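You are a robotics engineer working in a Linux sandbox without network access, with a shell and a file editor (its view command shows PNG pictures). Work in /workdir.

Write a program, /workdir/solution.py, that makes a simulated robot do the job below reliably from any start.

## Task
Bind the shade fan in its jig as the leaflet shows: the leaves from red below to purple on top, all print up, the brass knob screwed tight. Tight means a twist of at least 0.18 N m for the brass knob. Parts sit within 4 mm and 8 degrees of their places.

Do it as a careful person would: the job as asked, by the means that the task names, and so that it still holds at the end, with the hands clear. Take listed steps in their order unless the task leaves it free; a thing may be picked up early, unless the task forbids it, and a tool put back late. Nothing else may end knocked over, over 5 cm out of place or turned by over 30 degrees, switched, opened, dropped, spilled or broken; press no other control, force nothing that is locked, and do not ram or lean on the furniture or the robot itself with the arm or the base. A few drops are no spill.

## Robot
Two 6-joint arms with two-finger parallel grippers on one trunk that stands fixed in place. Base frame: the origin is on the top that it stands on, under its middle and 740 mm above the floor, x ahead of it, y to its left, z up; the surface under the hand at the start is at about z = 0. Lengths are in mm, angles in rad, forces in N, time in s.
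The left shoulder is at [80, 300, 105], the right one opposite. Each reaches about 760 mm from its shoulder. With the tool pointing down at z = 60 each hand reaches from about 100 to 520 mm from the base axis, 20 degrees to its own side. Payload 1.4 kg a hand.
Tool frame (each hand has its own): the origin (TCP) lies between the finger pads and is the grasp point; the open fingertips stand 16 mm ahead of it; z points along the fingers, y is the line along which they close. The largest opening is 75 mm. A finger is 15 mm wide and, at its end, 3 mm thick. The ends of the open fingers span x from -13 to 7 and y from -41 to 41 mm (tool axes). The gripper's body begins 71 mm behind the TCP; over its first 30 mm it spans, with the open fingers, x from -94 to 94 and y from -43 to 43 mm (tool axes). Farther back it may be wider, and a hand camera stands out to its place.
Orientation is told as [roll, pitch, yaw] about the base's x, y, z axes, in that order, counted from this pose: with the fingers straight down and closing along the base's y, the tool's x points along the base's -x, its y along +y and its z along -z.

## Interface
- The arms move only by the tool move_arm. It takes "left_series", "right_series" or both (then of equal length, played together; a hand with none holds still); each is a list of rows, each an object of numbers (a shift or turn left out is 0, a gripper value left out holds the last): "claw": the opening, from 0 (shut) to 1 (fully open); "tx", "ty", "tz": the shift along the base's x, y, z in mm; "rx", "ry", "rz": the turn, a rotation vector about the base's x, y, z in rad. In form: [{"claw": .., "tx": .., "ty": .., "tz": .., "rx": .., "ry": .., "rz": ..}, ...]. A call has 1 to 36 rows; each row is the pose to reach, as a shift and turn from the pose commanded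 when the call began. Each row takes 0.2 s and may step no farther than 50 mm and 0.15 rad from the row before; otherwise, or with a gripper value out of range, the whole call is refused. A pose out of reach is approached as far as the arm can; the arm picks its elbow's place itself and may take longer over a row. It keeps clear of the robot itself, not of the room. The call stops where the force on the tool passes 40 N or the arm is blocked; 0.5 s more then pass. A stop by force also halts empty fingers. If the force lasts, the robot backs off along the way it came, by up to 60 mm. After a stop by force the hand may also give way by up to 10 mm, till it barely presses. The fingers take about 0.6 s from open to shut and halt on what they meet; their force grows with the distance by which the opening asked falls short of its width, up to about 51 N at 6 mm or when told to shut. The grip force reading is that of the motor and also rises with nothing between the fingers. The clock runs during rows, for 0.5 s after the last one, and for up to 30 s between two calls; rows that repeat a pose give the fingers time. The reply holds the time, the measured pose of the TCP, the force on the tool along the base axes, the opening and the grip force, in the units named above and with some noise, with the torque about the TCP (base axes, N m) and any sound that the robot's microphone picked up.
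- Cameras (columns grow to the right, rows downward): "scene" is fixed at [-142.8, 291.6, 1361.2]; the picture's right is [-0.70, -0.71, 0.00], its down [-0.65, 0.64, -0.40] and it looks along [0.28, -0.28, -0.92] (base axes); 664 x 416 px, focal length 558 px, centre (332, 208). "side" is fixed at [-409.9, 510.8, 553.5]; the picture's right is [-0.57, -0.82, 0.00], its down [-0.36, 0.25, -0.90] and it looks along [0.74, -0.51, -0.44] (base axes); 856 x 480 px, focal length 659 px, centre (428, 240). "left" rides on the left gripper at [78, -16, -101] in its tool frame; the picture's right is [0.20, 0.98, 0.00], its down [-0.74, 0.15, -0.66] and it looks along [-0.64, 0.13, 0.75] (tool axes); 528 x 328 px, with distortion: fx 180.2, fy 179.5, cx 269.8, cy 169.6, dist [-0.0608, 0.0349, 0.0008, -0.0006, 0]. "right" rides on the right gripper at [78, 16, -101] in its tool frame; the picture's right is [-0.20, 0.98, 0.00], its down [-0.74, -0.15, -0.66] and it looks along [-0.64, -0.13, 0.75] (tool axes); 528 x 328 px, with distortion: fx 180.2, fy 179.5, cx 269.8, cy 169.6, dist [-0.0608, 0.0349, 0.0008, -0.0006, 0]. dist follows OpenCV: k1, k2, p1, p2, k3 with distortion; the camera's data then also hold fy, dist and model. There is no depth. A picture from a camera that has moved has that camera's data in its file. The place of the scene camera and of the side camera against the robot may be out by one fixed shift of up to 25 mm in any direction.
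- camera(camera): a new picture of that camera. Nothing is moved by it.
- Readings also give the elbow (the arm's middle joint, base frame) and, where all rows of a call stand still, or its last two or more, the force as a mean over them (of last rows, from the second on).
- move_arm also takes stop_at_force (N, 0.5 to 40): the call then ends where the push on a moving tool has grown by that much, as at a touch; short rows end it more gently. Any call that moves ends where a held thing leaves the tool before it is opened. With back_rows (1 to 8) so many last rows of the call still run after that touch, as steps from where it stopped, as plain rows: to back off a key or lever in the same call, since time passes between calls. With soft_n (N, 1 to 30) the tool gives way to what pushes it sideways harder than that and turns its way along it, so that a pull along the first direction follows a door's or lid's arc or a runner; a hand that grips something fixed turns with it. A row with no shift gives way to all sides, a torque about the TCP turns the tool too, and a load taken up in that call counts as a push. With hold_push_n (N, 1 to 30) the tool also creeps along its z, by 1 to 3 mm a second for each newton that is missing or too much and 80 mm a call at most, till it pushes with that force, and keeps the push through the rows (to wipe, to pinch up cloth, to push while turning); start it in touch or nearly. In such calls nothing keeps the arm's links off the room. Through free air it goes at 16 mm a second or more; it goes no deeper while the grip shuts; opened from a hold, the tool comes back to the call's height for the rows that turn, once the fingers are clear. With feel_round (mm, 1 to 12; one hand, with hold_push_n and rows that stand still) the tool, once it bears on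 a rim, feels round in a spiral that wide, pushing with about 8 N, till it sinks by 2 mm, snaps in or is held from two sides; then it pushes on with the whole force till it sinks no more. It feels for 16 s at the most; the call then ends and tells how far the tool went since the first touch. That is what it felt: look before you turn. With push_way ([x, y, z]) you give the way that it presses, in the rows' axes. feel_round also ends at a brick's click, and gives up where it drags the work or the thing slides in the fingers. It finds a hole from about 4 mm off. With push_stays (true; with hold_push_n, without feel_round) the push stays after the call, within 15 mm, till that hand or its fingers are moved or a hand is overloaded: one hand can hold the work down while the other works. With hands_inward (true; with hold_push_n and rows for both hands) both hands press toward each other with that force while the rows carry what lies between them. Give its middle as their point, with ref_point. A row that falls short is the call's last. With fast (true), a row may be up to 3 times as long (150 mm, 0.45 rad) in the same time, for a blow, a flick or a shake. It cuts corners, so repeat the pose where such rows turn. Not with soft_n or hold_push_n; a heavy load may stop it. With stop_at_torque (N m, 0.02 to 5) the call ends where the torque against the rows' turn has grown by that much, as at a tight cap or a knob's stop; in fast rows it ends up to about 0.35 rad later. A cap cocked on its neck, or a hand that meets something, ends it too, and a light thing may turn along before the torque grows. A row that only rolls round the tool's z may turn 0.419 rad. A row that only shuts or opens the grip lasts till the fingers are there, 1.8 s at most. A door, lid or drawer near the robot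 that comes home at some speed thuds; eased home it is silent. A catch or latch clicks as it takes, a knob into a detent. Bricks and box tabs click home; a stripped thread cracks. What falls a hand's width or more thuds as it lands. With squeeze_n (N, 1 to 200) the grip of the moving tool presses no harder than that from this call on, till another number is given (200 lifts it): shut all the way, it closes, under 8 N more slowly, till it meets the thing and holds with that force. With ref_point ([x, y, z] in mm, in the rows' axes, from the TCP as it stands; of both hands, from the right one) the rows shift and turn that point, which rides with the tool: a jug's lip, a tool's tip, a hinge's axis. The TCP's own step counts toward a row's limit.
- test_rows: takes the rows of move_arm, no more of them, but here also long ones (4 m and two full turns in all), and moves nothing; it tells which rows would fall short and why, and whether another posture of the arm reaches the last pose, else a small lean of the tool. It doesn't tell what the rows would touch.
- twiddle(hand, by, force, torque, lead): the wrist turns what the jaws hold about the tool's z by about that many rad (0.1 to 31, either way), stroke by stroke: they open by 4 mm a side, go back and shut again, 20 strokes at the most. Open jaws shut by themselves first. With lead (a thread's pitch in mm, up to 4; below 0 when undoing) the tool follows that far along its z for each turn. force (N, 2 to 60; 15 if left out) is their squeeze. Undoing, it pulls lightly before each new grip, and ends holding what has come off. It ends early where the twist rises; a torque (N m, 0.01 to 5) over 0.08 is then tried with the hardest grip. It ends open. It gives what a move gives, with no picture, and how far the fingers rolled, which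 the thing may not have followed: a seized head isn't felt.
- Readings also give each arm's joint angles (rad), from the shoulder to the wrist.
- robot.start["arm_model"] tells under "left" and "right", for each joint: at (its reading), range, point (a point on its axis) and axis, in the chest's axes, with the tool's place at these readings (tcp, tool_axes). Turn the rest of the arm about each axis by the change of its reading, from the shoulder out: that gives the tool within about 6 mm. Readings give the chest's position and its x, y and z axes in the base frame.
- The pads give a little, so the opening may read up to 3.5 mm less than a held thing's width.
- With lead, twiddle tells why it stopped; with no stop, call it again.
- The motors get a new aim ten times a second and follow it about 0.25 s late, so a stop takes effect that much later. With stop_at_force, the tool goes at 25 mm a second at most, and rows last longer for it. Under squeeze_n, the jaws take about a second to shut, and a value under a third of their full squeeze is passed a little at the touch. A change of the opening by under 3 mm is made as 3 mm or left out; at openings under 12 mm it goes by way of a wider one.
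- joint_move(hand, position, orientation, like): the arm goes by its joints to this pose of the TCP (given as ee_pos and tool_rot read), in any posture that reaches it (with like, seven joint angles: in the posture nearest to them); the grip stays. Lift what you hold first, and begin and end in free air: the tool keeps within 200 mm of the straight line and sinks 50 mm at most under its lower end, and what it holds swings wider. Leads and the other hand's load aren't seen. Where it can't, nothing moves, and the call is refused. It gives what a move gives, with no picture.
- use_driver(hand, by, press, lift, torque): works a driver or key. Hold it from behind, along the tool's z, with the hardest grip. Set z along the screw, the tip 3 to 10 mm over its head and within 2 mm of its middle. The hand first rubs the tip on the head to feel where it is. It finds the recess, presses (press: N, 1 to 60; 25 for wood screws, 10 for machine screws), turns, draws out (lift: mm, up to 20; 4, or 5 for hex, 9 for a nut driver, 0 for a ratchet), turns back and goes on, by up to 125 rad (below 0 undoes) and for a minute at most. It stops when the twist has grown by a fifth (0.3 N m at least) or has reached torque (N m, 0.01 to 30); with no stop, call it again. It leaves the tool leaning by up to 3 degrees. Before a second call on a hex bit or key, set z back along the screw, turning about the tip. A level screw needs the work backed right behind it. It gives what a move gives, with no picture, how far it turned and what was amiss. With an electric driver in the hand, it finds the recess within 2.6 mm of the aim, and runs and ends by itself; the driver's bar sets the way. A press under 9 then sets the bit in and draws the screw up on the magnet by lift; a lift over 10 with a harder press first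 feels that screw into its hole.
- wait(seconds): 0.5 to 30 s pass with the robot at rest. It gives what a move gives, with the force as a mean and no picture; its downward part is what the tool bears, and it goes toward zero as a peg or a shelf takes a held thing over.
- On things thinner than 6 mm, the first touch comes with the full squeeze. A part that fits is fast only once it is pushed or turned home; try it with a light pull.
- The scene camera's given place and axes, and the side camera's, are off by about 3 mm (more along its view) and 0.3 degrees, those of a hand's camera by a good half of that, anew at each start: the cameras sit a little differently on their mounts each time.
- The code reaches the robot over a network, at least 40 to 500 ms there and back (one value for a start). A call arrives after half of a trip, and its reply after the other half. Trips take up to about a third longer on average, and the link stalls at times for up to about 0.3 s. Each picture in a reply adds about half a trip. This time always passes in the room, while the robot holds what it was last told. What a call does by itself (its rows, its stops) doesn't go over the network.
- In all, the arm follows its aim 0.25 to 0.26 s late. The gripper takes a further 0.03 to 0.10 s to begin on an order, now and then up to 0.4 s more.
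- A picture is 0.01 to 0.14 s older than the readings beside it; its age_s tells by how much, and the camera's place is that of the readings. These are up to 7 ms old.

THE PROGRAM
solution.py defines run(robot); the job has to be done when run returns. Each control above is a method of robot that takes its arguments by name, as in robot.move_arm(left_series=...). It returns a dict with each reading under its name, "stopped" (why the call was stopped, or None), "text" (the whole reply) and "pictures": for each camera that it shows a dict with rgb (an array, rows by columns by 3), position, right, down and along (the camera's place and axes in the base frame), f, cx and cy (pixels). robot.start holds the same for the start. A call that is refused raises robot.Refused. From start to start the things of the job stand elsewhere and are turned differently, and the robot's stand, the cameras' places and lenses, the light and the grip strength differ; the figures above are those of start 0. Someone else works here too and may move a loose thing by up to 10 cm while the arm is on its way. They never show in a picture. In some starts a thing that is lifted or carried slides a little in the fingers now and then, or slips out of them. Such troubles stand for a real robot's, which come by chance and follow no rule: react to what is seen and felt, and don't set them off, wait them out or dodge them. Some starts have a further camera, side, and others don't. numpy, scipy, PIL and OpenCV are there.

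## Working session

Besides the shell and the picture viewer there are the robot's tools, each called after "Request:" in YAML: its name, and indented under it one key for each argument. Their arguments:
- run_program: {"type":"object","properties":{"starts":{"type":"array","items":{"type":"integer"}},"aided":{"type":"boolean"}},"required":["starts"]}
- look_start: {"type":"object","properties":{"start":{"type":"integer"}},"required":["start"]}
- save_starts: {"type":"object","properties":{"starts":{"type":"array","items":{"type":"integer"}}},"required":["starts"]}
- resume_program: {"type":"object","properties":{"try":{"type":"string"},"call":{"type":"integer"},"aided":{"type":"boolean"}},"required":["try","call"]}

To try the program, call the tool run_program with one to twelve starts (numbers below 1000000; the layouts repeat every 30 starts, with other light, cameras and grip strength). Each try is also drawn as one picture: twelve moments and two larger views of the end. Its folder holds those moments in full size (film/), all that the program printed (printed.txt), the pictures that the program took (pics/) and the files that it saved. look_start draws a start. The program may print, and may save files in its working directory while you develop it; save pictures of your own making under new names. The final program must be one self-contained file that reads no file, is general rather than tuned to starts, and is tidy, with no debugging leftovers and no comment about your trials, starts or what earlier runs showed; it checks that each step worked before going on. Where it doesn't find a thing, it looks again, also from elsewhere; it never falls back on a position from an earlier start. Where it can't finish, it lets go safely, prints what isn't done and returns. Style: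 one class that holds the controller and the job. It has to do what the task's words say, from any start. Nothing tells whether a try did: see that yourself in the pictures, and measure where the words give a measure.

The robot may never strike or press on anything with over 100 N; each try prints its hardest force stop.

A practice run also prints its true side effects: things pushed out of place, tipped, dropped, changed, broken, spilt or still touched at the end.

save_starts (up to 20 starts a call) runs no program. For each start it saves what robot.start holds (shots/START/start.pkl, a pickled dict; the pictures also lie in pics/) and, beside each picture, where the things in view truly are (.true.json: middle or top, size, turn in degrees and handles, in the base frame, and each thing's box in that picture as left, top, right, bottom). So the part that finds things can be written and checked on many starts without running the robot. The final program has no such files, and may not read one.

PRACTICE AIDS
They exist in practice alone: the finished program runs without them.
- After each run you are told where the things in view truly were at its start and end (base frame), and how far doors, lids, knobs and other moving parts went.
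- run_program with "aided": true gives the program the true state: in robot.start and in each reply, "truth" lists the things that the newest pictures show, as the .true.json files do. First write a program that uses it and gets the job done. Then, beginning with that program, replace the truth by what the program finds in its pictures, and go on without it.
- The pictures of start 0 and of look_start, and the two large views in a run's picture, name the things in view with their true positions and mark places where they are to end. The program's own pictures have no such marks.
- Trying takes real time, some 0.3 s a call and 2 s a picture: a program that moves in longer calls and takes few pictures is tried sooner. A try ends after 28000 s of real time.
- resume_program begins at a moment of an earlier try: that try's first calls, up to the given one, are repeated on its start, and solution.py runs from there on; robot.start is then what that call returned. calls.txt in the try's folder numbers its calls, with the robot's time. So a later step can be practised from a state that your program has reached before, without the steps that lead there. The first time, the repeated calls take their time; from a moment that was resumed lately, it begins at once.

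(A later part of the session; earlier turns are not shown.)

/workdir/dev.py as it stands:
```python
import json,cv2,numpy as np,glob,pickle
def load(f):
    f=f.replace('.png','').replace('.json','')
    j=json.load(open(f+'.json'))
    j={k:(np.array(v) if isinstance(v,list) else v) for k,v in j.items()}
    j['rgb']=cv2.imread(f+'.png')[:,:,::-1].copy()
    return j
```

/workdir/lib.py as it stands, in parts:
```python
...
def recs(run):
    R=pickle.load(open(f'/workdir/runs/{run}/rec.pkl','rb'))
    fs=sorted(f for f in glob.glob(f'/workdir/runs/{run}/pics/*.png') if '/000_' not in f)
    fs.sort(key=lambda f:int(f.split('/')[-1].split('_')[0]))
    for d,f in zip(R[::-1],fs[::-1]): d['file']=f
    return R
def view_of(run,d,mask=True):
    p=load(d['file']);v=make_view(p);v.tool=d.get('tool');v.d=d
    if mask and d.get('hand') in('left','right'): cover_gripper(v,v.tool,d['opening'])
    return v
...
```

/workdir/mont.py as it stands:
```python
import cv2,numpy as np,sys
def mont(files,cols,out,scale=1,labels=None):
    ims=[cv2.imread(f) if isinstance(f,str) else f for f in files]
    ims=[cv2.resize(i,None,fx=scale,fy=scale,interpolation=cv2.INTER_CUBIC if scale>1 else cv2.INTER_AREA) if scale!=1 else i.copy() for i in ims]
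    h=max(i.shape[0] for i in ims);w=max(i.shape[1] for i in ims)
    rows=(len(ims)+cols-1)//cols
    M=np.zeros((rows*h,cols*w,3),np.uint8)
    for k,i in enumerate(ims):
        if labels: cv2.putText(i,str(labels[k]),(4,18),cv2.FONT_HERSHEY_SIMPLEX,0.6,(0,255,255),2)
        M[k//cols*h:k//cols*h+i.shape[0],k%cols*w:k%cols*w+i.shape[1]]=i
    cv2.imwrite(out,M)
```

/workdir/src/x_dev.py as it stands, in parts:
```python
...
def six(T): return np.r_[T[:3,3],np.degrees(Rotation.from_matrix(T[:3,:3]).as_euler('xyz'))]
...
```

Request:
run_program:
  starts: [2010,2012,2014,2015,2017,2018,2020,2023,2025,2026,2028,2029]
  aided: true

```text
start 2010: the program ran to its end; ended at 1560 s after 919 calls; force stops 0; side effects: none; picture: runs/030_start2010/film.png
truly, at the start (base frame, mm): binding jig middle [237.0, -124.0, 32.0], turned 168.0 degrees; back cover middle [452.0, -86.0, 36.0], turned -94.0 degrees; red shade leaf middle [352.0, 118.0, 16.0], turned -93.0 degrees; orange shade leaf middle [362.0, -383.0, 16.0], turned -110.0 degrees; yellow shade leaf middle [223.0, -331.0, 16.0], turned -109.0 degrees; green shade leaf middle [278.0, 121.0, 16.0], turned -91.0 degrees; teal shade leaf middle [130.0, 126.0, 16.0], turned -90.0 degrees; blue shade leaf middle [293.0, -357.0, 16.0], turned -114.0 degrees; purple shade leaf middle [431.0, -409.0, 16.0], turned -112.0 degrees; front cover middle [204.0, 123.0, 16.0], turned -94.0 degrees; brass knob middle [328.0, 0.0, 7.0], turned -60.0 degrees; leaf rest middle [327.0, -370.0, 7.0], turned -111.0 degrees; tape cuttings box middle [575.0, 335.0, 35.0], turned -90.0 degrees; cover rest middle [452.0, -86.0, 7.0], turned -94.0 degrees; leaf rest middle [241.0, 122.0, 7.0], turned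 -92.0 degrees; leaflet middle [612.0, -141.0, 133.0], turned -91.0 degrees
truly, at the end (base frame, mm): binding jig middle [237.0, -124.0, 32.0], turned 168.0 degrees; back cover middle [236.0, -123.0, 44.0], turned 167.0 degrees; red shade leaf middle [236.0, -123.0, 28.0], turned 167.0 degrees; orange shade leaf middle [237.0, -125.0, 32.0], turned 168.0 degrees; yellow shade leaf middle [236.0, -124.0, 36.0], turned 167.0 degrees; green shade leaf middle [237.0, -124.0, 40.0], turned 168.0 degrees; teal shade leaf middle [236.0, -124.0, 44.0], turned 168.0 degrees; blue shade leaf middle [236.0, -124.0, 48.0], turned 168.0 degrees; purple shade leaf middle [236.0, -124.0, 52.0], turned 167.0 degrees; front cover middle [236.0, -124.0, 56.0], turned 167.0 degrees; brass knob middle [298.0, -138.0, 64.0], turned -92.0 degrees; leaf rest middle [327.0, -370.0, 7.0], turned -111.0 degrees
layers 9 wall 2559 cpu 76 ['orange: injected slip', 'green: injected slip', 'teal: injected slip', 'purple: injected slip', 'front cover: injected slip', 'knob: injected slip'] 6

start 2012: the program ran to its end; ended at 1421 s after 1249 calls; force stops 0; side effects: none; picture: runs/030_start2012/film.png
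truly, at the start (base frame, mm): binding jig middle [305.0, -220.0, 32.0], turned -90.0 degrees; back cover middle [475.0, -215.0, 29.0], turned -93.0 degrees; red shade leaf middle [432.0, 29.0, 16.0], turned -90.0 degrees; orange shade leaf middle [302.0, -488.0, 16.0], turned -73.0 degrees; yellow shade leaf middle [159.0, -530.0, 16.0], turned -72.0 degrees; green shade leaf middle [358.0, 28.0, 16.0], turned -88.0 degrees; teal shade leaf middle [210.0, 26.0, 16.0], turned -87.0 degrees; blue shade leaf middle [231.0, -509.0, 16.0], turned -77.0 degrees; purple shade leaf middle [373.0, -468.0, 16.0], turned -75.0 degrees; front cover middle [284.0, 27.0, 16.0], turned -91.0 degrees; brass knob middle [31.0, -157.0, 7.0], turned 154.0 degrees; leaf rest middle [266.0, -499.0, 7.0], turned -74.0 degrees; tape cuttings box middle [575.0, 235.0, 35.0], turned -90.0 degrees; leaf rest middle [321.0, 27.0, 7.0], turned -89.0 degrees
truly, at the end (base frame, mm): binding jig middle [305.0, -220.0, 32.0], turned -90.0 degrees; back cover middle [305.0, -221.0, 44.0], turned -91.0 degrees; red shade leaf middle [305.0, -221.0, 28.0], turned -91.0 degrees; orange shade leaf middle [305.0, -221.0, 32.0], turned -91.0 degrees; yellow shade leaf middle [305.0, -221.0, 36.0], turned -91.0 degrees; green shade leaf middle [305.0, -221.0, 40.0], turned -90.0 degrees; teal shade leaf middle [305.0, -221.0, 44.0], turned -90.0 degrees; blue shade leaf middle [305.0, -220.0, 48.0], turned -91.0 degrees; purple shade leaf middle [305.0, -220.0, 52.0], turned -91.0 degrees; front cover middle [305.0, -220.0, 56.0], turned -90.0 degrees; brass knob middle [306.0, -157.0, 64.0], turned -138.0 degrees; leaf rest middle [266.0, -499.0, 7.0], turned -74.0 degrees
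layers 9 wall 2770 cpu 73 ['put back cover', 'back cover: ig is not where it was', 'put back cover', 'red: injected slip', 'front cover: injected slip', 'knob: e knob is out of reach', 'knob:  stopped: out of reach', 'knob: injected slip', 'knob: e knob is out of reach'] 10

start 2014: the program ran to its end; ended at 1259 s after 837 calls; force stops 0; side effects: none; picture: runs/030_start2014/film.png
truly, at the start (base frame, mm): binding jig middle [305.0, -120.0, 32.0], turned -90.0 degrees; back cover middle [451.0, -87.0, 35.0], turned -100.0 degrees; red shade leaf middle [387.0, 124.0, 16.0], turned -81.0 degrees; orange shade leaf middle [363.0, -391.0, 16.0], turned -104.0 degrees; yellow shade leaf middle [220.0, -352.0, 16.0], turned -103.0 degrees; green shade leaf middle [314.0, 111.0, 16.0], turned -79.0 degrees; teal shade leaf middle [168.0, 86.0, 16.0], turned -78.0 degrees; blue shade leaf middle [292.0, -372.0, 16.0], turned -108.0 degrees; purple shade leaf middle [435.0, -411.0, 16.0], turned -106.0 degrees; front cover middle [241.0, 99.0, 16.0], turned -82.0 degrees; brass knob middle [101.0, -86.0, 7.0], turned -74.0 degrees; leaf rest middle [327.0, -381.0, 7.0], turned -105.0 degrees; tape cuttings box middle [575.0, 335.0, 35.0], turned -90.0 degrees; cover rest middle [418.0, -84.0, 7.0], turned -82.0 degrees; leaf rest middle [278.0, 105.0, 7.0], turned -80.0 degrees; leaflet middle [608.0, -112.0, 133.0], turned -88.0 degrees
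truly, at the end (base frame, mm): binding jig middle [305.0, -120.0, 32.0], turned -90.0 degrees; back cover middle [304.0, -119.0, 44.0], turned -89.0 degrees; red shade leaf middle [305.0, -119.0, 28.0], turned -90.0 degrees; orange shade leaf middle [305.0, -119.0, 32.0], turned -90.0 degrees; yellow shade leaf middle [304.0, -120.0, 36.0], turned -90.0 degrees; green shade leaf middle [304.0, -119.0, 40.0], turned -89.0 degrees; teal shade leaf middle [304.0, -120.0, 44.0], turned -90.0 degrees; blue shade leaf middle [304.0, -119.0, 48.0], turned -89.0 degrees; purple shade leaf middle [304.0, -120.0, 52.0], turned -90.0 degrees; front cover middle [208.0, 102.0, 16.0], turned -79.0 degrees; brass knob middle [101.0, -86.0, 7.0], turned -74.0 degrees; leaf rest middle [327.0, -381.0, 7.0], turned -105.0 degrees
Not done: front cover, knob (the front cover is nowhere to be seen).
layers 8 wall 2092 cpu 142 ['put back cover', 'yellow: injected slip', 'green: injected slip', 'teal: s not go onto the post', 'put teal', 'front cover: s now the measured one', 'front cover:  is nowhere to be seen'] 7

start 2015: the program ran to its end; ended at 924 s after 664 calls; force stops 0; side effects: none; picture: runs/030_start2015/film.png
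truly, at the start (base frame, mm): binding jig middle [305.0, -170.0, 32.0], turned -90.0 degrees; back cover middle [182.0, -127.0, 22.0], turned 53.0 degrees; red shade leaf middle [362.0, 50.0, 16.0], turned -97.0 degrees; orange shade leaf middle [336.0, -439.0, 16.0], turned -90.0 degrees; yellow shade leaf middle [188.0, -437.0, 16.0], turned -89.0 degrees; green shade leaf middle [288.0, 58.0, 16.0], turned -95.0 degrees; teal shade leaf middle [141.0, 73.0, 16.0], turned -94.0 degrees; blue shade leaf middle [262.0, -438.0, 16.0], turned -94.0 degrees; purple shade leaf middle [410.0, -440.0, 16.0], turned -92.0 degrees; front cover middle [215.0, 65.0, 16.0], turned -98.0 degrees; brass knob middle [153.0, -82.0, 7.0], turned 6.0 degrees; tape cuttings box middle [575.0, 285.0, 35.0], turned -90.0 degrees; leaf rest middle [299.0, -438.0, 7.0], turned -91.0 degrees; leaf rest middle [251.0, 62.0, 7.0], turned -96.0 degrees; teal t-shirt middle [429.0, -900.0, 2.0], its own corners (two of the hem, then the upper outer ends) [[660.0, -1067.0, 2.0], [660.0, -734.0, 2.0], [314.0, -648.0, 3.0], [314.0, -1152.0, 3.0]], the middle of its top edge [226.0, -900.0, 2.0], 100% lying open; dye lot cards box middle [615.0, -515.0, 30.0], turned -90.0 degrees
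truly, at the end (base frame, mm): binding jig middle [305.0, -170.0, 32.0], turned -90.0 degrees; back cover middle [305.0, -169.0, 44.0], turned -91.0 degrees; red shade leaf middle [305.0, -170.0, 28.0], turned -91.0 degrees; orange shade leaf middle [305.0, -170.0, 32.0], turned -91.0 degrees; yellow shade leaf middle [305.0, -168.0, 36.0], turned -90.0 degrees; green shade leaf middle [305.0, -170.0, 40.0], turned -90.0 degrees; teal shade leaf middle [305.0, -170.0, 44.0], turned -90.0 degrees; blue shade leaf middle [305.0, -169.0, 48.0], turned -90.0 degrees; purple shade leaf middle [305.0, -169.0, 52.0], turned -90.0 degrees; front cover middle [305.0, -169.0, 56.0], turned -90.0 degrees; brass knob middle [306.0, -105.0, 64.0], turned -19.0 degrees; leaf rest middle [299.0, -438.0, 7.0], turned -91.0 degrees
layers 9 wall 1601 cpu 38 ['orange: injected slip', 'front cover: injected slip', 'knob: injected slip'] 3

start 2017: the program ran to its end; ended at 1616 s after 1004 calls; force stops 0; side effects: none; picture: runs/030_start2017/film.png
truly, at the start (base frame, mm): binding jig middle [255.0, -170.0, 32.0], turned -90.0 degrees; back cover middle [350.0, -130.0, 30.0], turned 86.0 degrees; red shade leaf middle [354.0, 146.0, 16.0], turned -75.0 degrees; orange shade leaf middle [293.0, -444.0, 16.0], turned -80.0 degrees; yellow shade leaf middle [147.0, -466.0, 16.0], turned -79.0 degrees; green shade leaf middle [283.0, 125.0, 16.0], turned -73.0 degrees; teal shade leaf middle [141.0, 83.0, 16.0], turned -72.0 degrees; blue shade leaf middle [220.0, -455.0, 16.0], turned -84.0 degrees; purple shade leaf middle [367.0, -433.0, 16.0], turned -82.0 degrees; front cover middle [212.0, 104.0, 16.0], turned -76.0 degrees; brass knob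 middle [141.0, -196.0, 7.0], turned 91.0 degrees; tape cuttings box middle [525.0, 285.0, 35.0], turned -90.0 degrees; cover rest middle [386.0, -187.0, 7.0], turned -95.0 degrees; leaflet middle [547.0, -137.0, 133.0], turned -90.0 degrees; leaf rest middle [257.0, -449.0, 7.0], turned -81.0 degrees; leaf rest middle [247.0, 115.0, 7.0], turned -74.0 degrees
truly, at the end (base frame, mm): binding jig middle [255.0, -170.0, 32.0], turned -90.0 degrees; back cover middle [255.0, -171.0, 44.0], turned -91.0 degrees; red shade leaf middle [255.0, -171.0, 28.0], turned -91.0 degrees; orange shade leaf middle [255.0, -171.0, 32.0], turned -91.0 degrees; yellow shade leaf middle [255.0, -172.0, 36.0], turned -91.0 degrees; green shade leaf middle [255.0, -171.0, 40.0], turned -90.0 degrees; teal shade leaf middle [255.0, -172.0, 44.0], turned -91.0 degrees; blue shade leaf middle [255.0, -171.0, 48.0], turned -90.0 degrees; purple shade leaf middle [255.0, -171.0, 52.0], turned -90.0 degrees; front cover middle [255.0, -172.0, 56.0], turned -90.0 degrees; brass knob middle [256.0, -107.0, 64.0], turned -168.0 degrees; leaf rest middle [257.0, -449.0, 7.0], turned -81.0 degrees
layers 9 wall 2994 cpu 61 ['back cover: injected slip', 'put orange', 'put yellow', 'teal: injected slip', 'teal: s now the measured one', 'put blue', 'purple: injected slip', 'front cover: injected slip'] 8

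start 2018: the program ran to its end; ended at 1172 s after 686 calls; force stops 0; side effects: none; picture: runs/030_start2018/film.png
truly, at the start (base frame, mm): binding jig middle [305.0, -220.0, 32.0], turned -90.0 degrees; back cover middle [415.0, -291.0, 36.0], turned 66.0 degrees; red shade leaf middle [409.0, -15.0, 16.0], turned -103.0 degrees; orange shade leaf middle [320.0, -490.0, 16.0], turned -86.0 degrees; yellow shade leaf middle [172.0, -498.0, 16.0], turned -85.0 degrees; green shade leaf middle [337.0, 0.0, 16.0], turned -101.0 degrees; teal shade leaf middle [192.0, 30.0, 16.0], turned -100.0 degrees; blue shade leaf middle [246.0, -494.0, 16.0], turned -90.0 degrees; purple shade leaf middle [394.0, -486.0, 16.0], turned -88.0 degrees; front cover middle [264.0, 15.0, 16.0], turned -104.0 degrees; brass knob middle [454.0, -133.0, 7.0], turned -100.0 degrees; cover rest middle [406.0, -231.0, 7.0], turned -92.0 degrees; tape cuttings box middle [575.0, 235.0, 35.0], turned -90.0 degrees; leaflet middle [606.0, -238.0, 133.0], turned -89.0 degrees; leaf rest middle [283.0, -492.0, 7.0], turned -87.0 degrees; leaf rest middle [301.0, 8.0, 7.0], turned -102.0 degrees
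truly, at the end (base frame, mm): binding jig middle [305.0, -220.0, 32.0], turned -90.0 degrees; back cover middle [305.0, -219.0, 44.0], turned -91.0 degrees; red shade leaf middle [305.0, -219.0, 28.0], turned -91.0 degrees; orange shade leaf middle [306.0, -219.0, 32.0], turned -90.0 degrees; yellow shade leaf middle [306.0, -219.0, 36.0], turned -90.0 degrees; green shade leaf middle [306.0, -219.0, 40.0], turned -90.0 degrees; teal shade leaf middle [305.0, -220.0, 44.0], turned -90.0 degrees; blue shade leaf middle [305.0, -219.0, 48.0], turned -90.0 degrees; purple shade leaf middle [306.0, -220.0, 52.0], turned -91.0 degrees; front cover middle [305.0, -220.0, 56.0], turned -91.0 degrees; brass knob middle [306.0, -155.0, 64.0], turned -127.0 degrees; leaf rest middle [283.0, -492.0, 7.0], turned -87.0 degrees
layers 9 wall 2095 cpu 39 ['orange: injected slip', 'yellow: injected slip'] 2

start 2020: the program ran to its end; ended at 469 s after 349 calls; force stops 0; side effects: none; picture: runs/030_start2020/film.png
truly, at the start (base frame, mm): binding jig middle [248.0, -133.0, 32.0], turned -80.0 degrees; back cover middle [378.0, -131.0, 30.0], turned 76.0 degrees; red shade leaf middle [384.0, 94.0, 16.0], turned -109.0 degrees; orange shade leaf middle [387.0, -384.0, 16.0], turned -69.0 degrees; yellow shade leaf middle [247.0, -434.0, 16.0], turned -68.0 degrees; green shade leaf middle [313.0, 116.0, 16.0], turned -107.0 degrees; teal shade leaf middle [172.0, 161.0, 16.0], turned -106.0 degrees; blue shade leaf middle [317.0, -409.0, 16.0], turned -73.0 degrees; purple shade leaf middle [456.0, -359.0, 16.0], turned -71.0 degrees; front cover middle [243.0, 138.0, 16.0], turned -110.0 degrees; brass knob middle [100.0, -133.0, 7.0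], turned -164.0 degrees; leaf rest middle [352.0, -396.0, 7.0], turned -70.0 degrees; tape cuttings box middle [575.0, 335.0, 35.0], turned -90.0 degrees; cover rest middle [429.0, -118.0, 7.0], turned -108.0 degrees; leaf rest middle [278.0, 127.0, 7.0], turned -108.0 degrees; dye lot cards box middle [615.0, -465.0, 30.0], turned -90.0 degrees
truly, at the end (base frame, mm): binding jig middle [245.0, -133.0, 32.0], turned -83.0 degrees; back cover middle [244.0, -134.0, 44.0], turned -82.0 degrees; red shade leaf middle [245.0, -133.0, 28.0], turned -82.0 degrees; orange shade leaf middle [244.0, -134.0, 32.0], turned -83.0 degrees; yellow shade leaf middle [182.0, -260.0, 2.0], turned 109.0 degrees; green shade leaf middle [313.0, 116.0, 16.0], turned -107.0 degrees; teal shade leaf middle [172.0, 161.0, 16.0], turned -106.0 degrees; blue shade leaf middle [317.0, -411.0, 16.0], turned -73.0 degrees; purple shade leaf middle [456.0, -360.0, 16.0], turned -71.0 degrees; front cover middle [243.0, 138.0, 16.0], turned -110.0 degrees; brass knob middle [100.0, -133.0, 7.0], turned -164.0 degrees; leaf rest middle [352.0, -397.0, 7.0], turned -70.0 degrees; cover rest middle [429.0, -118.0, 7.0], turned -108.0 degrees; leaf rest middle [278.0, 127.0, 7.0], turned -108.0 degrees
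Not done: yellow, green, teal, blue, purple, front cover, knob (the arm stopped: out of reach).
The hand is not clear yet (the arm stopped: out of reach).
The hand is not clear yet (the arm stopped: out of reach).
The hand is not clear yet (the arm stopped: out of reach).
layers 3 wall 671 cpu 28 ['back cover: er is not where it was', 'put orange', 'orange: injected slip', 'orange: gers missed the orange', 'orange: gers missed the orange', 'yellow:  stopped: out of reach'] 6

start 2023: the program ran to its end; ended at 1157 s after 726 calls; force stops 0; side effects: none; picture: runs/030_start2023/film.png
truly, at the start (base frame, mm): binding jig middle [255.0, 295.0, 32.0], turned 172.0 degrees; back cover middle [454.0, 350.0, 29.0], turned -81.0 degrees; red shade leaf middle [348.0, 483.0, 16.0], turned -83.0 degrees; orange shade leaf middle [381.0, 21.0, 16.0], turned -91.0 degrees; yellow shade leaf middle [234.0, 27.0, 16.0], turned -90.0 degrees; green shade leaf middle [275.0, 473.0, 16.0], turned -81.0 degrees; teal shade leaf middle [128.0, 453.0, 16.0], turned -80.0 degrees; blue shade leaf middle [308.0, 24.0, 16.0], turned -95.0 degrees; purple shade leaf middle [455.0, 18.0, 16.0], turned -93.0 degrees; front cover middle [202.0, 463.0, 16.0], turned -84.0 degrees; brass knob middle [96.0, 136.0, 7.0], turned -103.0 degrees; leaf rest middle [238.0, 468.0, 7.0], turned -82.0 degrees; teal t-shirt middle [429.0, -450.0, 2.0], its own corners (two of the hem, then the upper outer ends) [[660.0, -617.0, 2.0], [660.0, -284.0, 2.0], [314.0, -198.0, 3.0], [314.0, -702.0, 3.0]], the middle of its top edge [226.0, -450.0, 2.0], 100% lying open; dye lot cards box middle [615.0, -65.0, 30.0], turned -90.0 degrees; leaf rest middle [344.0, 23.0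, 7.0], turned -92.0 degrees; tape cuttings box middle [575.0, 735.0, 35.0], turned -90.0 degrees
truly, at the end (base frame, mm): binding jig middle [255.0, 295.0, 32.0], turned 172.0 degrees; back cover middle [254.0, 294.0, 44.0], turned 172.0 degrees; red shade leaf middle [254.0, 295.0, 28.0], turned 172.0 degrees; orange shade leaf middle [254.0, 295.0, 32.0], turned 172.0 degrees; yellow shade leaf middle [254.0, 295.0, 36.0], turned 172.0 degrees; green shade leaf middle [253.0, 295.0, 40.0], turned 172.0 degrees; teal shade leaf middle [253.0, 295.0, 44.0], turned 171.0 degrees; blue shade leaf middle [253.0, 295.0, 47.0], turned 172.0 degrees; purple shade leaf middle [253.0, 294.0, 51.0], turned 172.0 degrees; front cover middle [253.0, 294.0, 55.0], turned 172.0 degrees; brass knob middle [154.0, 200.0, 14.0], turned 59.0 degrees; leaf rest middle [239.0, 468.0, 7.0], turned -82.0 degrees; teal t-shirt middle [429.0, -450.0, 2.0], its own corners (two of the hem, then the upper outer ends) [[660.0, -617.0, 2.0], [660.0, -284.0, 2.0], [314.0, -198.0, 3.0], [314.0, -702.0, 3.0]], the middle of its top edge [226.0, -450.0, 2.0], 100% lying open
Not done: knob (the knob is nowhere to be seen).
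layers 9 wall 1610 cpu 65 ['back cover: injected slip', 'red: injected slip', 'put orange', 'put yellow', 'green: injected slip', 'put blue', 'put purple', 'front cover: injected slip', 'knob: injected slip'] 10

start 2025: the program ran to its end; ended at 1383 s after 937 calls; force stops 0; side effects: none; picture: runs/030_start2025/film.png
truly, at the start (base frame, mm): binding jig middle [233.0, 377.0, 32.0], turned -4.0 degrees; back cover middle [448.0, 468.0, 30.0], turned 98.0 degrees; red shade leaf middle [397.0, 657.0, 16.0], turned -86.0 degrees; orange shade leaf middle [314.0, 202.0, 16.0], turned -99.0 degrees; yellow shade leaf middle [168.0, 229.0, 16.0], turned -98.0 degrees; green shade leaf middle [323.0, 651.0, 16.0], turned -84.0 degrees; teal shade leaf middle [176.0, 637.0, 16.0], turned -83.0 degrees; blue shade leaf middle [241.0, 216.0, 16.0], turned -103.0 degrees; purple shade leaf middle [386.0, 189.0, 16.0], turned -101.0 degrees; front cover middle [249.0, 644.0, 16.0], turned -87.0 degrees; brass knob middle [205.0, 498.0, 7.0], turned -115.0 degrees; teal t-shirt middle [429.0, -350.0, 2.0], its own corners (two of the hem, then the upper outer ends) [[660.0, -517.0, 2.0], [660.0, -184.0, 2.0], [314.0, -98.0, 3.0], [314.0, -602.0, 3.0]], the middle of its top edge [226.0, -350.0, 2.0], 100% lying open; leaf rest middle [286.0, 647.0, 7.0], turned -85.0 degrees; cover rest middle [403.0, 401.0, 7.0], turned -94.0 degrees; dye lot cards box middle [615.0, 35.0, 30.0], turned -90.0 degrees; leaf rest middle [277.0, 209.0, 7.0], turned -100.0 degrees
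truly, at the end (base frame, mm): binding jig middle [233.0, 377.0, 32.0], turned -4.0 degrees; back cover middle [232.0, 377.0, 44.0], turned -4.0 degrees; red shade leaf middle [232.0, 377.0, 28.0], turned -4.0 degrees; orange shade leaf middle [233.0, 378.0, 32.0], turned -4.0 degrees; yellow shade leaf middle [232.0, 377.0, 36.0], turned -5.0 degrees; green shade leaf middle [231.0, 377.0, 40.0], turned -5.0 degrees; teal shade leaf middle [231.0, 377.0, 44.0], turned -4.0 degrees; blue shade leaf middle [232.0, 378.0, 48.0], turned -4.0 degrees; purple shade leaf middle [232.0, 377.0, 52.0], turned -4.0 degrees; front cover middle [231.0, 377.0, 56.0], turned -4.0 degrees; brass knob middle [168.0, 382.0, 64.0], turned 101.0 degrees; leaf rest middle [286.0, 647.0, 7.0], turned -85.0 degrees; cover rest middle [402.0, 401.0, 7.0], turned -94.0 degrees; leaf rest middle [277.0, 209.0, 7.0], turned -100.0 degrees
layers 9 wall 2611 cpu 92 ['put back cover', 'red: injected slip', 'put red', 'put green', 'put teal', 'blue: injected slip', 'put front cover', 'knob: injected slip', 'knob: nob is not on the post'] 9

start 2026: the program ran to its end; ended at 1515 s after 852 calls; force stops 0; side effects: none; picture: runs/030_start2026/film.png
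truly, at the start (base frame, mm): binding jig middle [281.0, -131.0, 32.0], turned 100.0 degrees; back cover middle [428.0, -113.0, 36.0], turned -104.0 degrees; red shade leaf middle [351.0, 102.0, 16.0], turned -95.0 degrees; orange shade leaf middle [320.0, -375.0, 16.0], turned -62.0 degrees; yellow shade leaf middle [188.0, -442.0, 16.0], turned -61.0 degrees; green shade leaf middle [277.0, 106.0, 16.0], turned -93.0 degrees; teal shade leaf middle [129.0, 116.0, 16.0], turned -92.0 degrees; blue shade leaf middle [254.0, -408.0, 16.0], turned -66.0 degrees; purple shade leaf middle [386.0, -341.0, 16.0], turned -64.0 degrees; front cover middle [203.0, 111.0, 16.0], turned -96.0 degrees; brass knob middle [141.0, -145.0, 7.0], turned -164.0 degrees; leaf rest middle [287.0, -391.0, 7.0], turned -63.0 degrees; tape cuttings box middle [575.0, 335.0, 35.0], turned -90.0 degrees; cover rest middle [428.0, -113.0, 7.0], turned -104.0 degrees; leaf rest middle [240.0, 109.0, 7.0], turned -94.0 degrees; leaflet middle [597.0, -79.0, 133.0], turned -89.0 degrees
truly, at the end (base frame, mm): binding jig middle [281.0, -131.0, 32.0], turned 100.0 degrees; back cover middle [281.0, -132.0, 44.0], turned 99.0 degrees; red shade leaf middle [281.0, -132.0, 28.0], turned 99.0 degrees; orange shade leaf middle [281.0, -132.0, 32.0], turned 99.0 degrees; yellow shade leaf middle [281.0, -133.0, 36.0], turned 99.0 degrees; green shade leaf middle [281.0, -133.0, 40.0], turned 99.0 degrees; teal shade leaf middle [280.0, -133.0, 44.0], turned 99.0 degrees; blue shade leaf middle [281.0, -133.0, 48.0], turned 99.0 degrees; purple shade leaf middle [280.0, -132.0, 52.0], turned 99.0 degrees; front cover middle [281.0, -132.0, 56.0], turned 99.0 degrees; brass knob middle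 [291.0, -195.0, 64.0], turned -135.0 degrees; leaf rest middle [287.0, -391.0, 7.0], turned -63.0 degrees
layers 9 wall 2703 cpu 77 ['back cover: too far in the fingers', 'put back cover', 'put red', 'orange: injected slip', 'yellow: injected slip', 'blue: injected slip', 'knob: injected slip'] 7

start 2028: the program ran to its end; ended at 1528 s after 1059 calls; force stops 0; side effects: none; picture: runs/030_start2028/film.png
truly, at the start (base frame, mm): binding jig middle [305.0, -120.0, 32.0], turned -90.0 degrees; back cover middle [446.0, -50.0, 34.0], turned 67.0 degrees; red shade leaf middle [407.0, 130.0, 16.0], turned -99.0 degrees; orange shade leaf middle [364.0, -387.0, 16.0], turned -88.0 degrees; yellow shade leaf middle [216.0, -390.0, 16.0], turned -87.0 degrees; green shade leaf middle [334.0, 141.0, 16.0], turned -97.0 degrees; teal shade leaf middle [188.0, 163.0, 16.0], turned -96.0 degrees; blue shade leaf middle [290.0, -389.0, 16.0], turned -92.0 degrees; purple shade leaf middle [438.0, -385.0, 16.0], turned -90.0 degrees; front cover middle [261.0, 152.0, 16.0], turned -100.0 degrees; brass knob middle [119.0, -224.0, 7.0], turned -79.0 degrees; leaf rest middle [327.0, -388.0, 7.0], turned -89.0 degrees; tape cuttings box middle [575.0, 335.0, 35.0], turned -90.0 degrees; leaf rest middle [297.0, 146.0, 7.0], turned -98.0 degrees; cover rest middle [407.0, -73.0, 7.0], turned -88.0 degrees; leaflet middle [609.0, -120.0, 133.0], turned -90.0 degrees
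truly, at the end (base frame, mm): binding jig middle [305.0, -120.0, 32.0], turned -90.0 degrees; back cover middle [304.0, -119.0, 44.0], turned -90.0 degrees; red shade leaf middle [305.0, -119.0, 28.0], turned -90.0 degrees; orange shade leaf middle [305.0, -119.0, 32.0], turned -90.0 degrees; yellow shade leaf middle [305.0, -118.0, 36.0], turned -90.0 degrees; green shade leaf middle [304.0, -118.0, 40.0], turned -90.0 degrees; teal shade leaf middle [305.0, -119.0, 44.0], turned -90.0 degrees; blue shade leaf middle [305.0, -119.0, 48.0], turned -90.0 degrees; purple shade leaf middle [305.0, -119.0, 52.0], turned -90.0 degrees; front cover middle [305.0, -119.0, 56.0], turned -90.0 degrees; brass knob middle [305.0, -55.0, 64.0], turned 45.0 degrees; leaf rest middle [327.0, -388.0, 7.0], turned -89.0 degrees
layers 9 wall 2740 cpu 61 ['red: injected slip', 'yellow: injected slip', 'blue: injected slip', 'purple: injected slip', 'knob: too far in the fingers', 'put knob'] 6

start 2029: the program ran to its end; ended at 1485 s after 819 calls; force stops 0; side effects: none; picture: runs/030_start2029/film.png
truly, at the start (base frame, mm): binding jig middle [211.0, -166.0, 32.0], turned -173.0 degrees; back cover middle [421.0, -166.0, 36.0], turned 101.0 degrees; red shade leaf middle [354.0, 87.0, 16.0], turned -99.0 degrees; orange shade leaf middle [352.0, -362.0, 16.0], turned -83.0 degrees; yellow shade leaf middle [204.0, -377.0, 16.0], turned -82.0 degrees; green shade leaf middle [281.0, 97.0, 16.0], turned -97.0 degrees; teal shade leaf middle [134.0, 117.0, 16.0], turned -96.0 degrees; blue shade leaf middle [278.0, -369.0, 16.0], turned -87.0 degrees; purple shade leaf middle [425.0, -355.0, 16.0], turned -85.0 degrees; front cover middle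 [207.0, 107.0, 16.0], turned -100.0 degrees; brass knob middle [222.0, -46.0, 7.0], turned -151.0 degrees; leaf rest middle [315.0, -366.0, 7.0], turned -84.0 degrees; cover rest middle [434.0, -166.0, 7.0], turned -82.0 degrees; tape cuttings box middle [575.0, 335.0, 35.0], turned -90.0 degrees; leaflet middle [586.0, -98.0, 133.0], turned -91.0 degrees; leaf rest middle [244.0, 102.0, 7.0], turned -98.0 degrees
truly, at the end (base frame, mm): binding jig middle [210.0, -166.0, 32.0], turned -173.0 degrees; back cover middle [209.0, -166.0, 44.0], turned -174.0 degrees; red shade leaf middle [210.0, -166.0, 28.0], turned -174.0 degrees; orange shade leaf middle [210.0, -166.0, 32.0], turned -174.0 degrees; yellow shade leaf middle [210.0, -166.0, 36.0], turned -174.0 degrees; green shade leaf middle [210.0, -166.0, 40.0], turned -173.0 degrees; teal shade leaf middle [210.0, -166.0, 44.0], turned -173.0 degrees; blue shade leaf middle [210.0, -166.0, 48.0], turned -173.0 degrees; purple shade leaf middle [210.0, -166.0, 52.0], turned -173.0 degrees; front cover middle [210.0, -166.0, 56.0], turned -173.0 degrees; brass knob middle [273.0, -159.0, 64.0], turned 157.0 degrees; leaf rest middle [314.0, -366.0, 7.0], turned -84.0 degrees
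layers 9 wall 2499 cpu 46 ['red: not be taken like this', 'orange: injected slip', 'yellow: injected slip', 'green: injected slip', 'blue: injected slip', 'knob: injected slip', 'knob: s now the measured one'] 7
```

```bash
cd /workdir; grep -v "   fit" runs/030_start2020/log.txt | grep -v "watch\|DIP\|TOUCH" | tail -42 | cut -c1-250
```

```text
289 410 TEXT move_arm ["right hand out of reach, approached as far as the arm can: row 1 (row 1: the arm would meet the robot's body; short by 12.0 mm and 0.0 rad)"]
289 411 TROUBLE recover RuntimeError('the arm stopped: out of reach')
292 413 TEXT move_arm ["right hand out of reach, approached as far as the arm can: row 1 (row 1: the arm would meet the robot's body; short by 11.0 mm and 0.0 rad)"]
292 414 TROUBLE recover RuntimeError('the arm stopped: out of reach')
295 416 TEXT move_arm ["right hand out of reach, approached as far as the arm can: row 1 (row 1: the arm would meet the robot's body; short by 12.0 mm and 0.0 rad)"]
295 417 TROUBLE recover RuntimeError('the arm stopped: out of reach')
298 419 TEXT move_arm ["right hand out of reach, approached as far as the arm can: row 1 (row 1: the arm would meet the robot's body; short by 12.0 mm and 0.0 rad)"]
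298 420 TROUBLE recover RuntimeError('the arm stopped: out of reach')
301 422 TEXT move_arm ["right hand out of reach, approached as far as the arm can: row 1 (row 1: the arm would meet the robot's body; short by 12.0 mm and 0.0 rad)"]
301 423 TROUBLE recover RuntimeError('the arm stopped: out of reach')
304 425 TEXT move_arm ["right hand out of reach, approached as far as the arm can: row 1 (row 1: the arm would meet the robot's body; short by 12.0 mm and 0.0 rad)"]
304 426 TROUBLE recover RuntimeError('the arm stopped: out of reach')
307 428 TEXT move_arm ["right hand out of reach, approached as far as the arm can: row 1 (row 1: the arm would meet the robot's body; short by 13.0 mm and 0.0 rad)"]
307 428 TROUBLE recover RuntimeError('the arm stopped: out of reach')
310 430 TEXT move_arm ["right hand out of reach, approached as far as the arm can: row 1 (row 1: the arm would meet the robot's body; short by 12.0 mm and 0.0 rad)"]
310 431 TROUBLE recover RuntimeError('the arm stopped: out of reach')
313 433 TEXT move_arm ["right hand out of reach, approached as far as the arm can: row 1 (row 1: the arm would meet the robot's body; short by 12.0 mm and 0.0 rad)"]
313 434 TROUBLE recover RuntimeError('the arm stopped: out of reach')
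316 436 TEXT move_arm ["right hand out of reach, approached as far as the arm can: row 1 (row 1: the arm would meet the robot's body; short by 12.0 mm and 0.0 rad)"]
316 437 TROUBLE recover RuntimeError('the arm stopped: out of reach')
319 439 TEXT move_arm ["right hand out of reach, approached as far as the arm can: row 1 (row 1: the arm would meet the robot's body; short by 11.0 mm and 0.0 rad)"]
319 440 TROUBLE recover RuntimeError('the arm stopped: out of reach')
322 442 TEXT move_arm ["right hand out of reach, approached as far as the arm can: row 1 (row 1: the arm would meet the robot's body; short by 12.0 mm and 0.0 rad)"]
322 443 TROUBLE recover RuntimeError('the arm stopped: out of reach')
325 445 TEXT move_arm ["right hand out of reach, approached as far as the arm can: row 1 (row 1: the arm would meet the robot's body; short by 12.0 mm and 0.0 rad)"]
325 446 TROUBLE recover RuntimeError('the arm stopped: out of reach')
328 448 TEXT move_arm ["right hand out of reach, approached as far as the arm can: row 1 (row 1: the arm would meet the robot's body; short by 12.0 mm and 0.0 rad)"]
328 449 TROUBLE recover RuntimeError('the arm stopped: out of reach')
331 451 TEXT move_arm ["right hand out of reach, approached as far as the arm can: row 1 (row 1: the arm would meet the robot's body; short by 12.0 mm and 0.0 rad)"]
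331 452 TROUBLE recover RuntimeError('the arm stopped: out of reach')
334 454 TEXT move_arm ["right hand out of reach, approached as far as the arm can: row 1 (row 1: the arm would meet the robot's body; short by 12.0 mm and 0.0 rad)"]
334 454 TROUBLE recover RuntimeError('the arm stopped: out of reach')
337 456 TEXT move_arm ["right hand out of reach, approached as far as the arm can: row 1 (row 1: the arm would meet the robot's body; short by 12.0 mm and 0.0 rad)"]
337 457 TROUBLE recover RuntimeError('the arm stopped: out of reach')
340 459 TEXT move_arm ["right hand out of reach, approached as far as the arm can: row 1 (row 1: the arm would meet the robot's body; short by 13.0 mm and 0.0 rad)"]
340 460 TROUBLE recover RuntimeError('the arm stopped: out of reach')
343 462 TEXT move_arm ["right hand out of reach, approached as far as the arm can: row 1 (row 1: the arm would meet the robot's body; short by 13.0 mm and 0.0 rad)"]
343 463 TROUBLE recover RuntimeError('the arm stopped: out of reach')
346 465 TEXT move_arm ["right hand out of reach, approached as far as the arm can: row 1 (row 1: the arm would meet the robot's body; short by 12.0 mm and 0.0 rad)"]
346 466 TROUBLE recover RuntimeError('the arm stopped: out of reach')
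349 468 TEXT move_arm ["right hand out of reach, approached as far as the arm can: row 1 (row 1: the arm would meet the robot's body; short by 12.0 mm and 0.0 rad)"]
349 469 TROUBLE recover RuntimeError('the arm stopped: out of reach')
```

```bash
cd /workdir && grep -v "   fit" runs/030_start2014/log.txt | grep -v "watch\|DIP\|TOUCH" | tail -14 | cut -c1-250; echo; grep -v "   fit" runs/030_start2023/log.txt | grep -v "watch\|DIP\|TOUCH" | tail -14 | cut -c1-250
```

```text
684 923 TOOK purple 41.30 [-0.3  0.  -0.8  0.1 -0.2 -0.1]
698 941 THREADED purple 12
703 945 CHECK purple [-0.1 -1.2 48.3 -0.6  0.2  0.5] TRUE [304.0, -120.0, 52.0] -90.0 tilt 0 z [50.0, 54.0]
703 945 BEGIN front cover
708 959 LOCATED front cover left [235.1  94.1  14.6  -3.8  -0.7 -83.3] TRUE [241.0, 99.0, 16.0] -82.0 tilt 0 z [14.0, 18.0]
710 959 PLAN front cover left [-22.3   0.   10.7 180.   15.  180. ] True
716 966   post [-64.2  -1.1  67. ]
726 979 TOOK front cover 41.00 [-1.  -0.  -2.3 -0.2 -0.3 -0. ]
727 979 STOPPED move_arm stopped in row 6 (left hand): the held thing left the tool; the commanded pose is now the measured one
727 981 TROUBLE front cover RuntimeError('the arm stopped: stopped in row 6 (left hand): the held thing left the tool; the commanded pose is now the measured one') @ ['rise', 'move', 'move', 'play', 'play']
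734 997 LOCATED jig right [ 299.8 -123.7    1.8   -0.3    0.1  -89.1] TRUE [305.0, -120.0, 32.0] -90.0 tilt 0 z [0.0, 64.0]
734 997 BEGIN front cover
819 1229    OFF [ -3. -24.  28. -14.  -2.   0.]  ['locate', 'hover', 'travel']
833 1251 TROUBLE front cover LookupError('the front cover is nowhere to be seen') @ ['locate', 'locate']

578 866 PLAN knob left [  0.   0.  16. 180.   0. 150.] True
603 895 STROKE 21 [array([0., 0., 0.]), array([-2.8, -4.3, -0.6]), array([-5.9, -6.9, -1.1]), array([-9.4, -7.8, -1.4]), array([-13.3,  -7.1,  -1.6])]
603 895   post [-62.4   0.5  67. ]
612 912    OFF [  1. -39. -19.  17.  -3.  -2.]  ['take', 'dip', 'dip']
613 914 TOOK knob 26.40 [-2.2  0.1 -5.9  0.6 -0.4  0.1]
616 916 TEXT move_arm ['heard: thud']
617 921 INJECTED knob travel 4 21 [143.5 147.2 135.8 178.4   0.  176.5]
617 921 TROUBLE knob RuntimeError('injected slip') @ ['start_knob', 'thread', 'thread', 'approach', 'travel', 'move', 'move', 'play']
618 922   END [0.02, -0.02, 0.0] [0.7, -0.4, 0.8] 0.00
623 928 LOCATED jig left [259.3 289.5  -1.1   1.    0.7 176.7] TRUE [255.0, 295.0, 32.0] 172.0 tilt 0 z [0.0, 64.0]
623 928 BEGIN knob
644 985    OFF [ -1. -22.  27. -15.  -5.  -7.]  ['locate', 'hover', 'travel']
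701 1113    OFF [ -0. -25.  30. -17.  -2.  10.]  ['locate', 'hover', 'travel']
722 1150 TROUBLE knob LookupError('the knob is nowhere to be seen') @ ['locate', 'locate']
```

```bash
cd /workdir && grep -v "   fit" runs/030_start2020/log.txt | grep -v "watch\|DIP\|TOUCH\|TROUBLE recover\|short by 1[123].0 mm and 0.0" | tail -32 | cut -c1-250; echo; awk '$1>=734 && $1<=745' runs/030_start2014/log.txt | grep "fit" | sort -k1,1n | awk '{print $1,$4,$5,$6,$7,$8,$9,$10,$11,$12,$(NF-2),$(NF-1),$NF}' | awk '$(NF-1)>.4' | head -30
```

```text
149 226 TOOK orange 41.20 [-0.8 -0.  -0.4 -0.4 -0.2 -0.2]
152 228 TEXT move_arm ['heard: thud']
153 234 INJECTED orange travel 10 18 [ 307.1 -229.8  136.2 -178.6   -8.2  -79.4]
153 234 TROUBLE orange RuntimeError('injected slip') @ ['lay_plate', 'thread', 'thread', 'approach', 'travel', 'move', 'move', 'play']
159 242 LOCATED jig right [ 247.8 -128.5    1.8    1.5    0.7  -84.2] TRUE [248.0, -133.0, 32.0] -81.0 tilt 0 z [0.0, 64.0]
159 242 BEGIN orange
167 259 LOCATED orange right [ 330.5 -247.    11.8  -17.9    0.7  -80.7] TRUE [330.0, -247.0, 10.0] -77.0 tilt 18 z [0.0, 20.0]
169 259 PLAN orange right [  2.   0.  11. 180.   0.  -0.] True
175 267   post [-62.8  -0.9  67. ]
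184 279    OFF [  3. -28.  -9.   7.   2.   2.]  ['take', 'dip', 'dip']
185 282 TROUBLE orange RuntimeError('the fingers missed the orange') @ ['take', 'take']
191 291 LOCATED jig right [ 245.5 -129.6    1.3    1.8    0.1  -86.7] TRUE [245.0, -133.0, 32.0] -83.0 tilt 0 z [0.0, 64.0]
191 291 BEGIN orange
194 293 LOCATED orange right [ 326.2 -251.1    2.1   -0.3    1.3  -88.4] TRUE [323.0, -250.0, 2.0] -85.0 tilt 0 z [0.0, 4.0]
196 293 PLAN orange right [  2.   0.  11. 180.   0.  -0.] True
202 302   post [-62.9  -0.8  67. ]
211 314    OFF [ -0. -35. -11.  12.   0.  -2.]  ['take', 'dip', 'dip']
212 317 TROUBLE orange RuntimeError('the fingers missed the orange') @ ['take', 'take']
218 323 LOCATED jig right [ 242.3 -129.9    3.2    0.9    0.8  -86.5] TRUE [245.0, -133.0, 32.0] -83.0 tilt 0 z [0.0, 64.0]
218 323 BEGIN orange
221 326 LOCATED orange right [ 325.2 -250.2    0.6    1.1    0.6  -88.8] TRUE [324.0, -250.0, 2.0] -85.0 tilt 0 z [0.0, 4.0]
224 328 PLAN orange right [  4.3  -0.   10.7 180.   15.   -0. ] True
230 334   post [-63.1  -0.6  67. ]
240 347 TOOK orange 40.90 [-1.5 -0.  -5.5 -0.3  0.1  0.2]
254 363 THREADED orange 12
259 369 CHECK orange [ 0.  -0.2 28.9 -0.2  0.  -0.1] TRUE [244.0, -134.0, 32.0] -83.0 tilt 0 z [30.0, 34.0]
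259 369 BEGIN yellow
263 377 LOCATED yellow right [ 248.8 -440.    15.2   -0.     0.1  -72.5] TRUE [247.0, -434.0, 16.0] -68.0 tilt 0 z [14.0, 18.0]
264 377 PLAN yellow right [-20.   0.  11. 180.   0. 180.] False
273 389 TOOK yellow 41.20 [ 0.9 -0.   0.9  0.4  0.3  0.2]
283 404 TEXT move_arm ["right hand out of reach, approached as far as the arm can: row 1 (row 1: the arm would meet the robot's body; short by 3.0 mm and 0.0 rad)"]
283 405 TROUBLE yellow RuntimeError('the arm stopped: out of reach') @ ['put_down', 'put_down', 'let_go', 'rise', 'move', 'move', 'play', 'play']

734 jig [ 299.8 -123.7 1.8 -0.3 0.1 -89.1] d 168 0.82 0.80
734 jig [ 300.4 -123.2 0.7 3.1 0.2 -89.2] d 117 0.69 0.58
```

```bash
cd /workdir && cat > t42.py <<'EOF'
from lib import *
import sys
ims=[];lab=[]
for run,lo,k in (('030_start2014',735,2),('030_start2023',624,2)):
    R=[d for d in recs(run) if d['n']>=lo and d['hand']!='scene'][:k]
    for d in R:
        v=view_of(run,d,False);ims.append(cv2.resize(v.image[:,:,::-1].astype(np.uint8),None,fx=1.3,fy=1.3));lab.append('%s %d'%(run[-4:],d['n']))
        print(run,d['n'],d['hand'],six(d['tool']),d['truth'].get('front cover' if '14' in run else 'knob'))
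mont(ims,2,'v/a.png',labels=lab)
EOF
python3 t42.py | cut -c1-300
```

```text
030_start2014 738 left [ 232.2  126.5  135.3 -179.7    0.3   99.8] {'name': 'front cover', 'centre': [208.0, 102.0, 16.0], 'size': [160.0, 42.0, 4.0], 'yaw': -79.0, 'tilt': 180, 'foot_top_z': [14.0, 18.0]}
030_start2014 743 left [ 445.8  113.4  137.8 -179.7   11.   154.3] {'name': 'front cover', 'centre': [208.0, 102.0, 16.0], 'size': [160.0, 42.0, 4.0], 'yaw': -79.0, 'tilt': 180, 'foot_top_z': [14.0, 18.0]}
030_start2023 626 left [152.3 151.4 136.2 180.    0.4  50.9] {'name': 'brass knob', 'centre': [154.0, 200.0, 14.0], 'size': [28.0, 28.0, 13.0], 'yaw': 59.0, 'tilt': 90, 'foot_top_z': [-1.0, 29.0]}
030_start2023 633 left [184.6 176.2 136.5 180.    0.5  63.9] {'name': 'brass knob', 'centre': [154.0, 200.0, 14.0], 'size': [28.0, 28.0, 13.0], 'yaw': 59.0, 'tilt': 90, 'foot_top_z': [-1.0, 29.0]}
```

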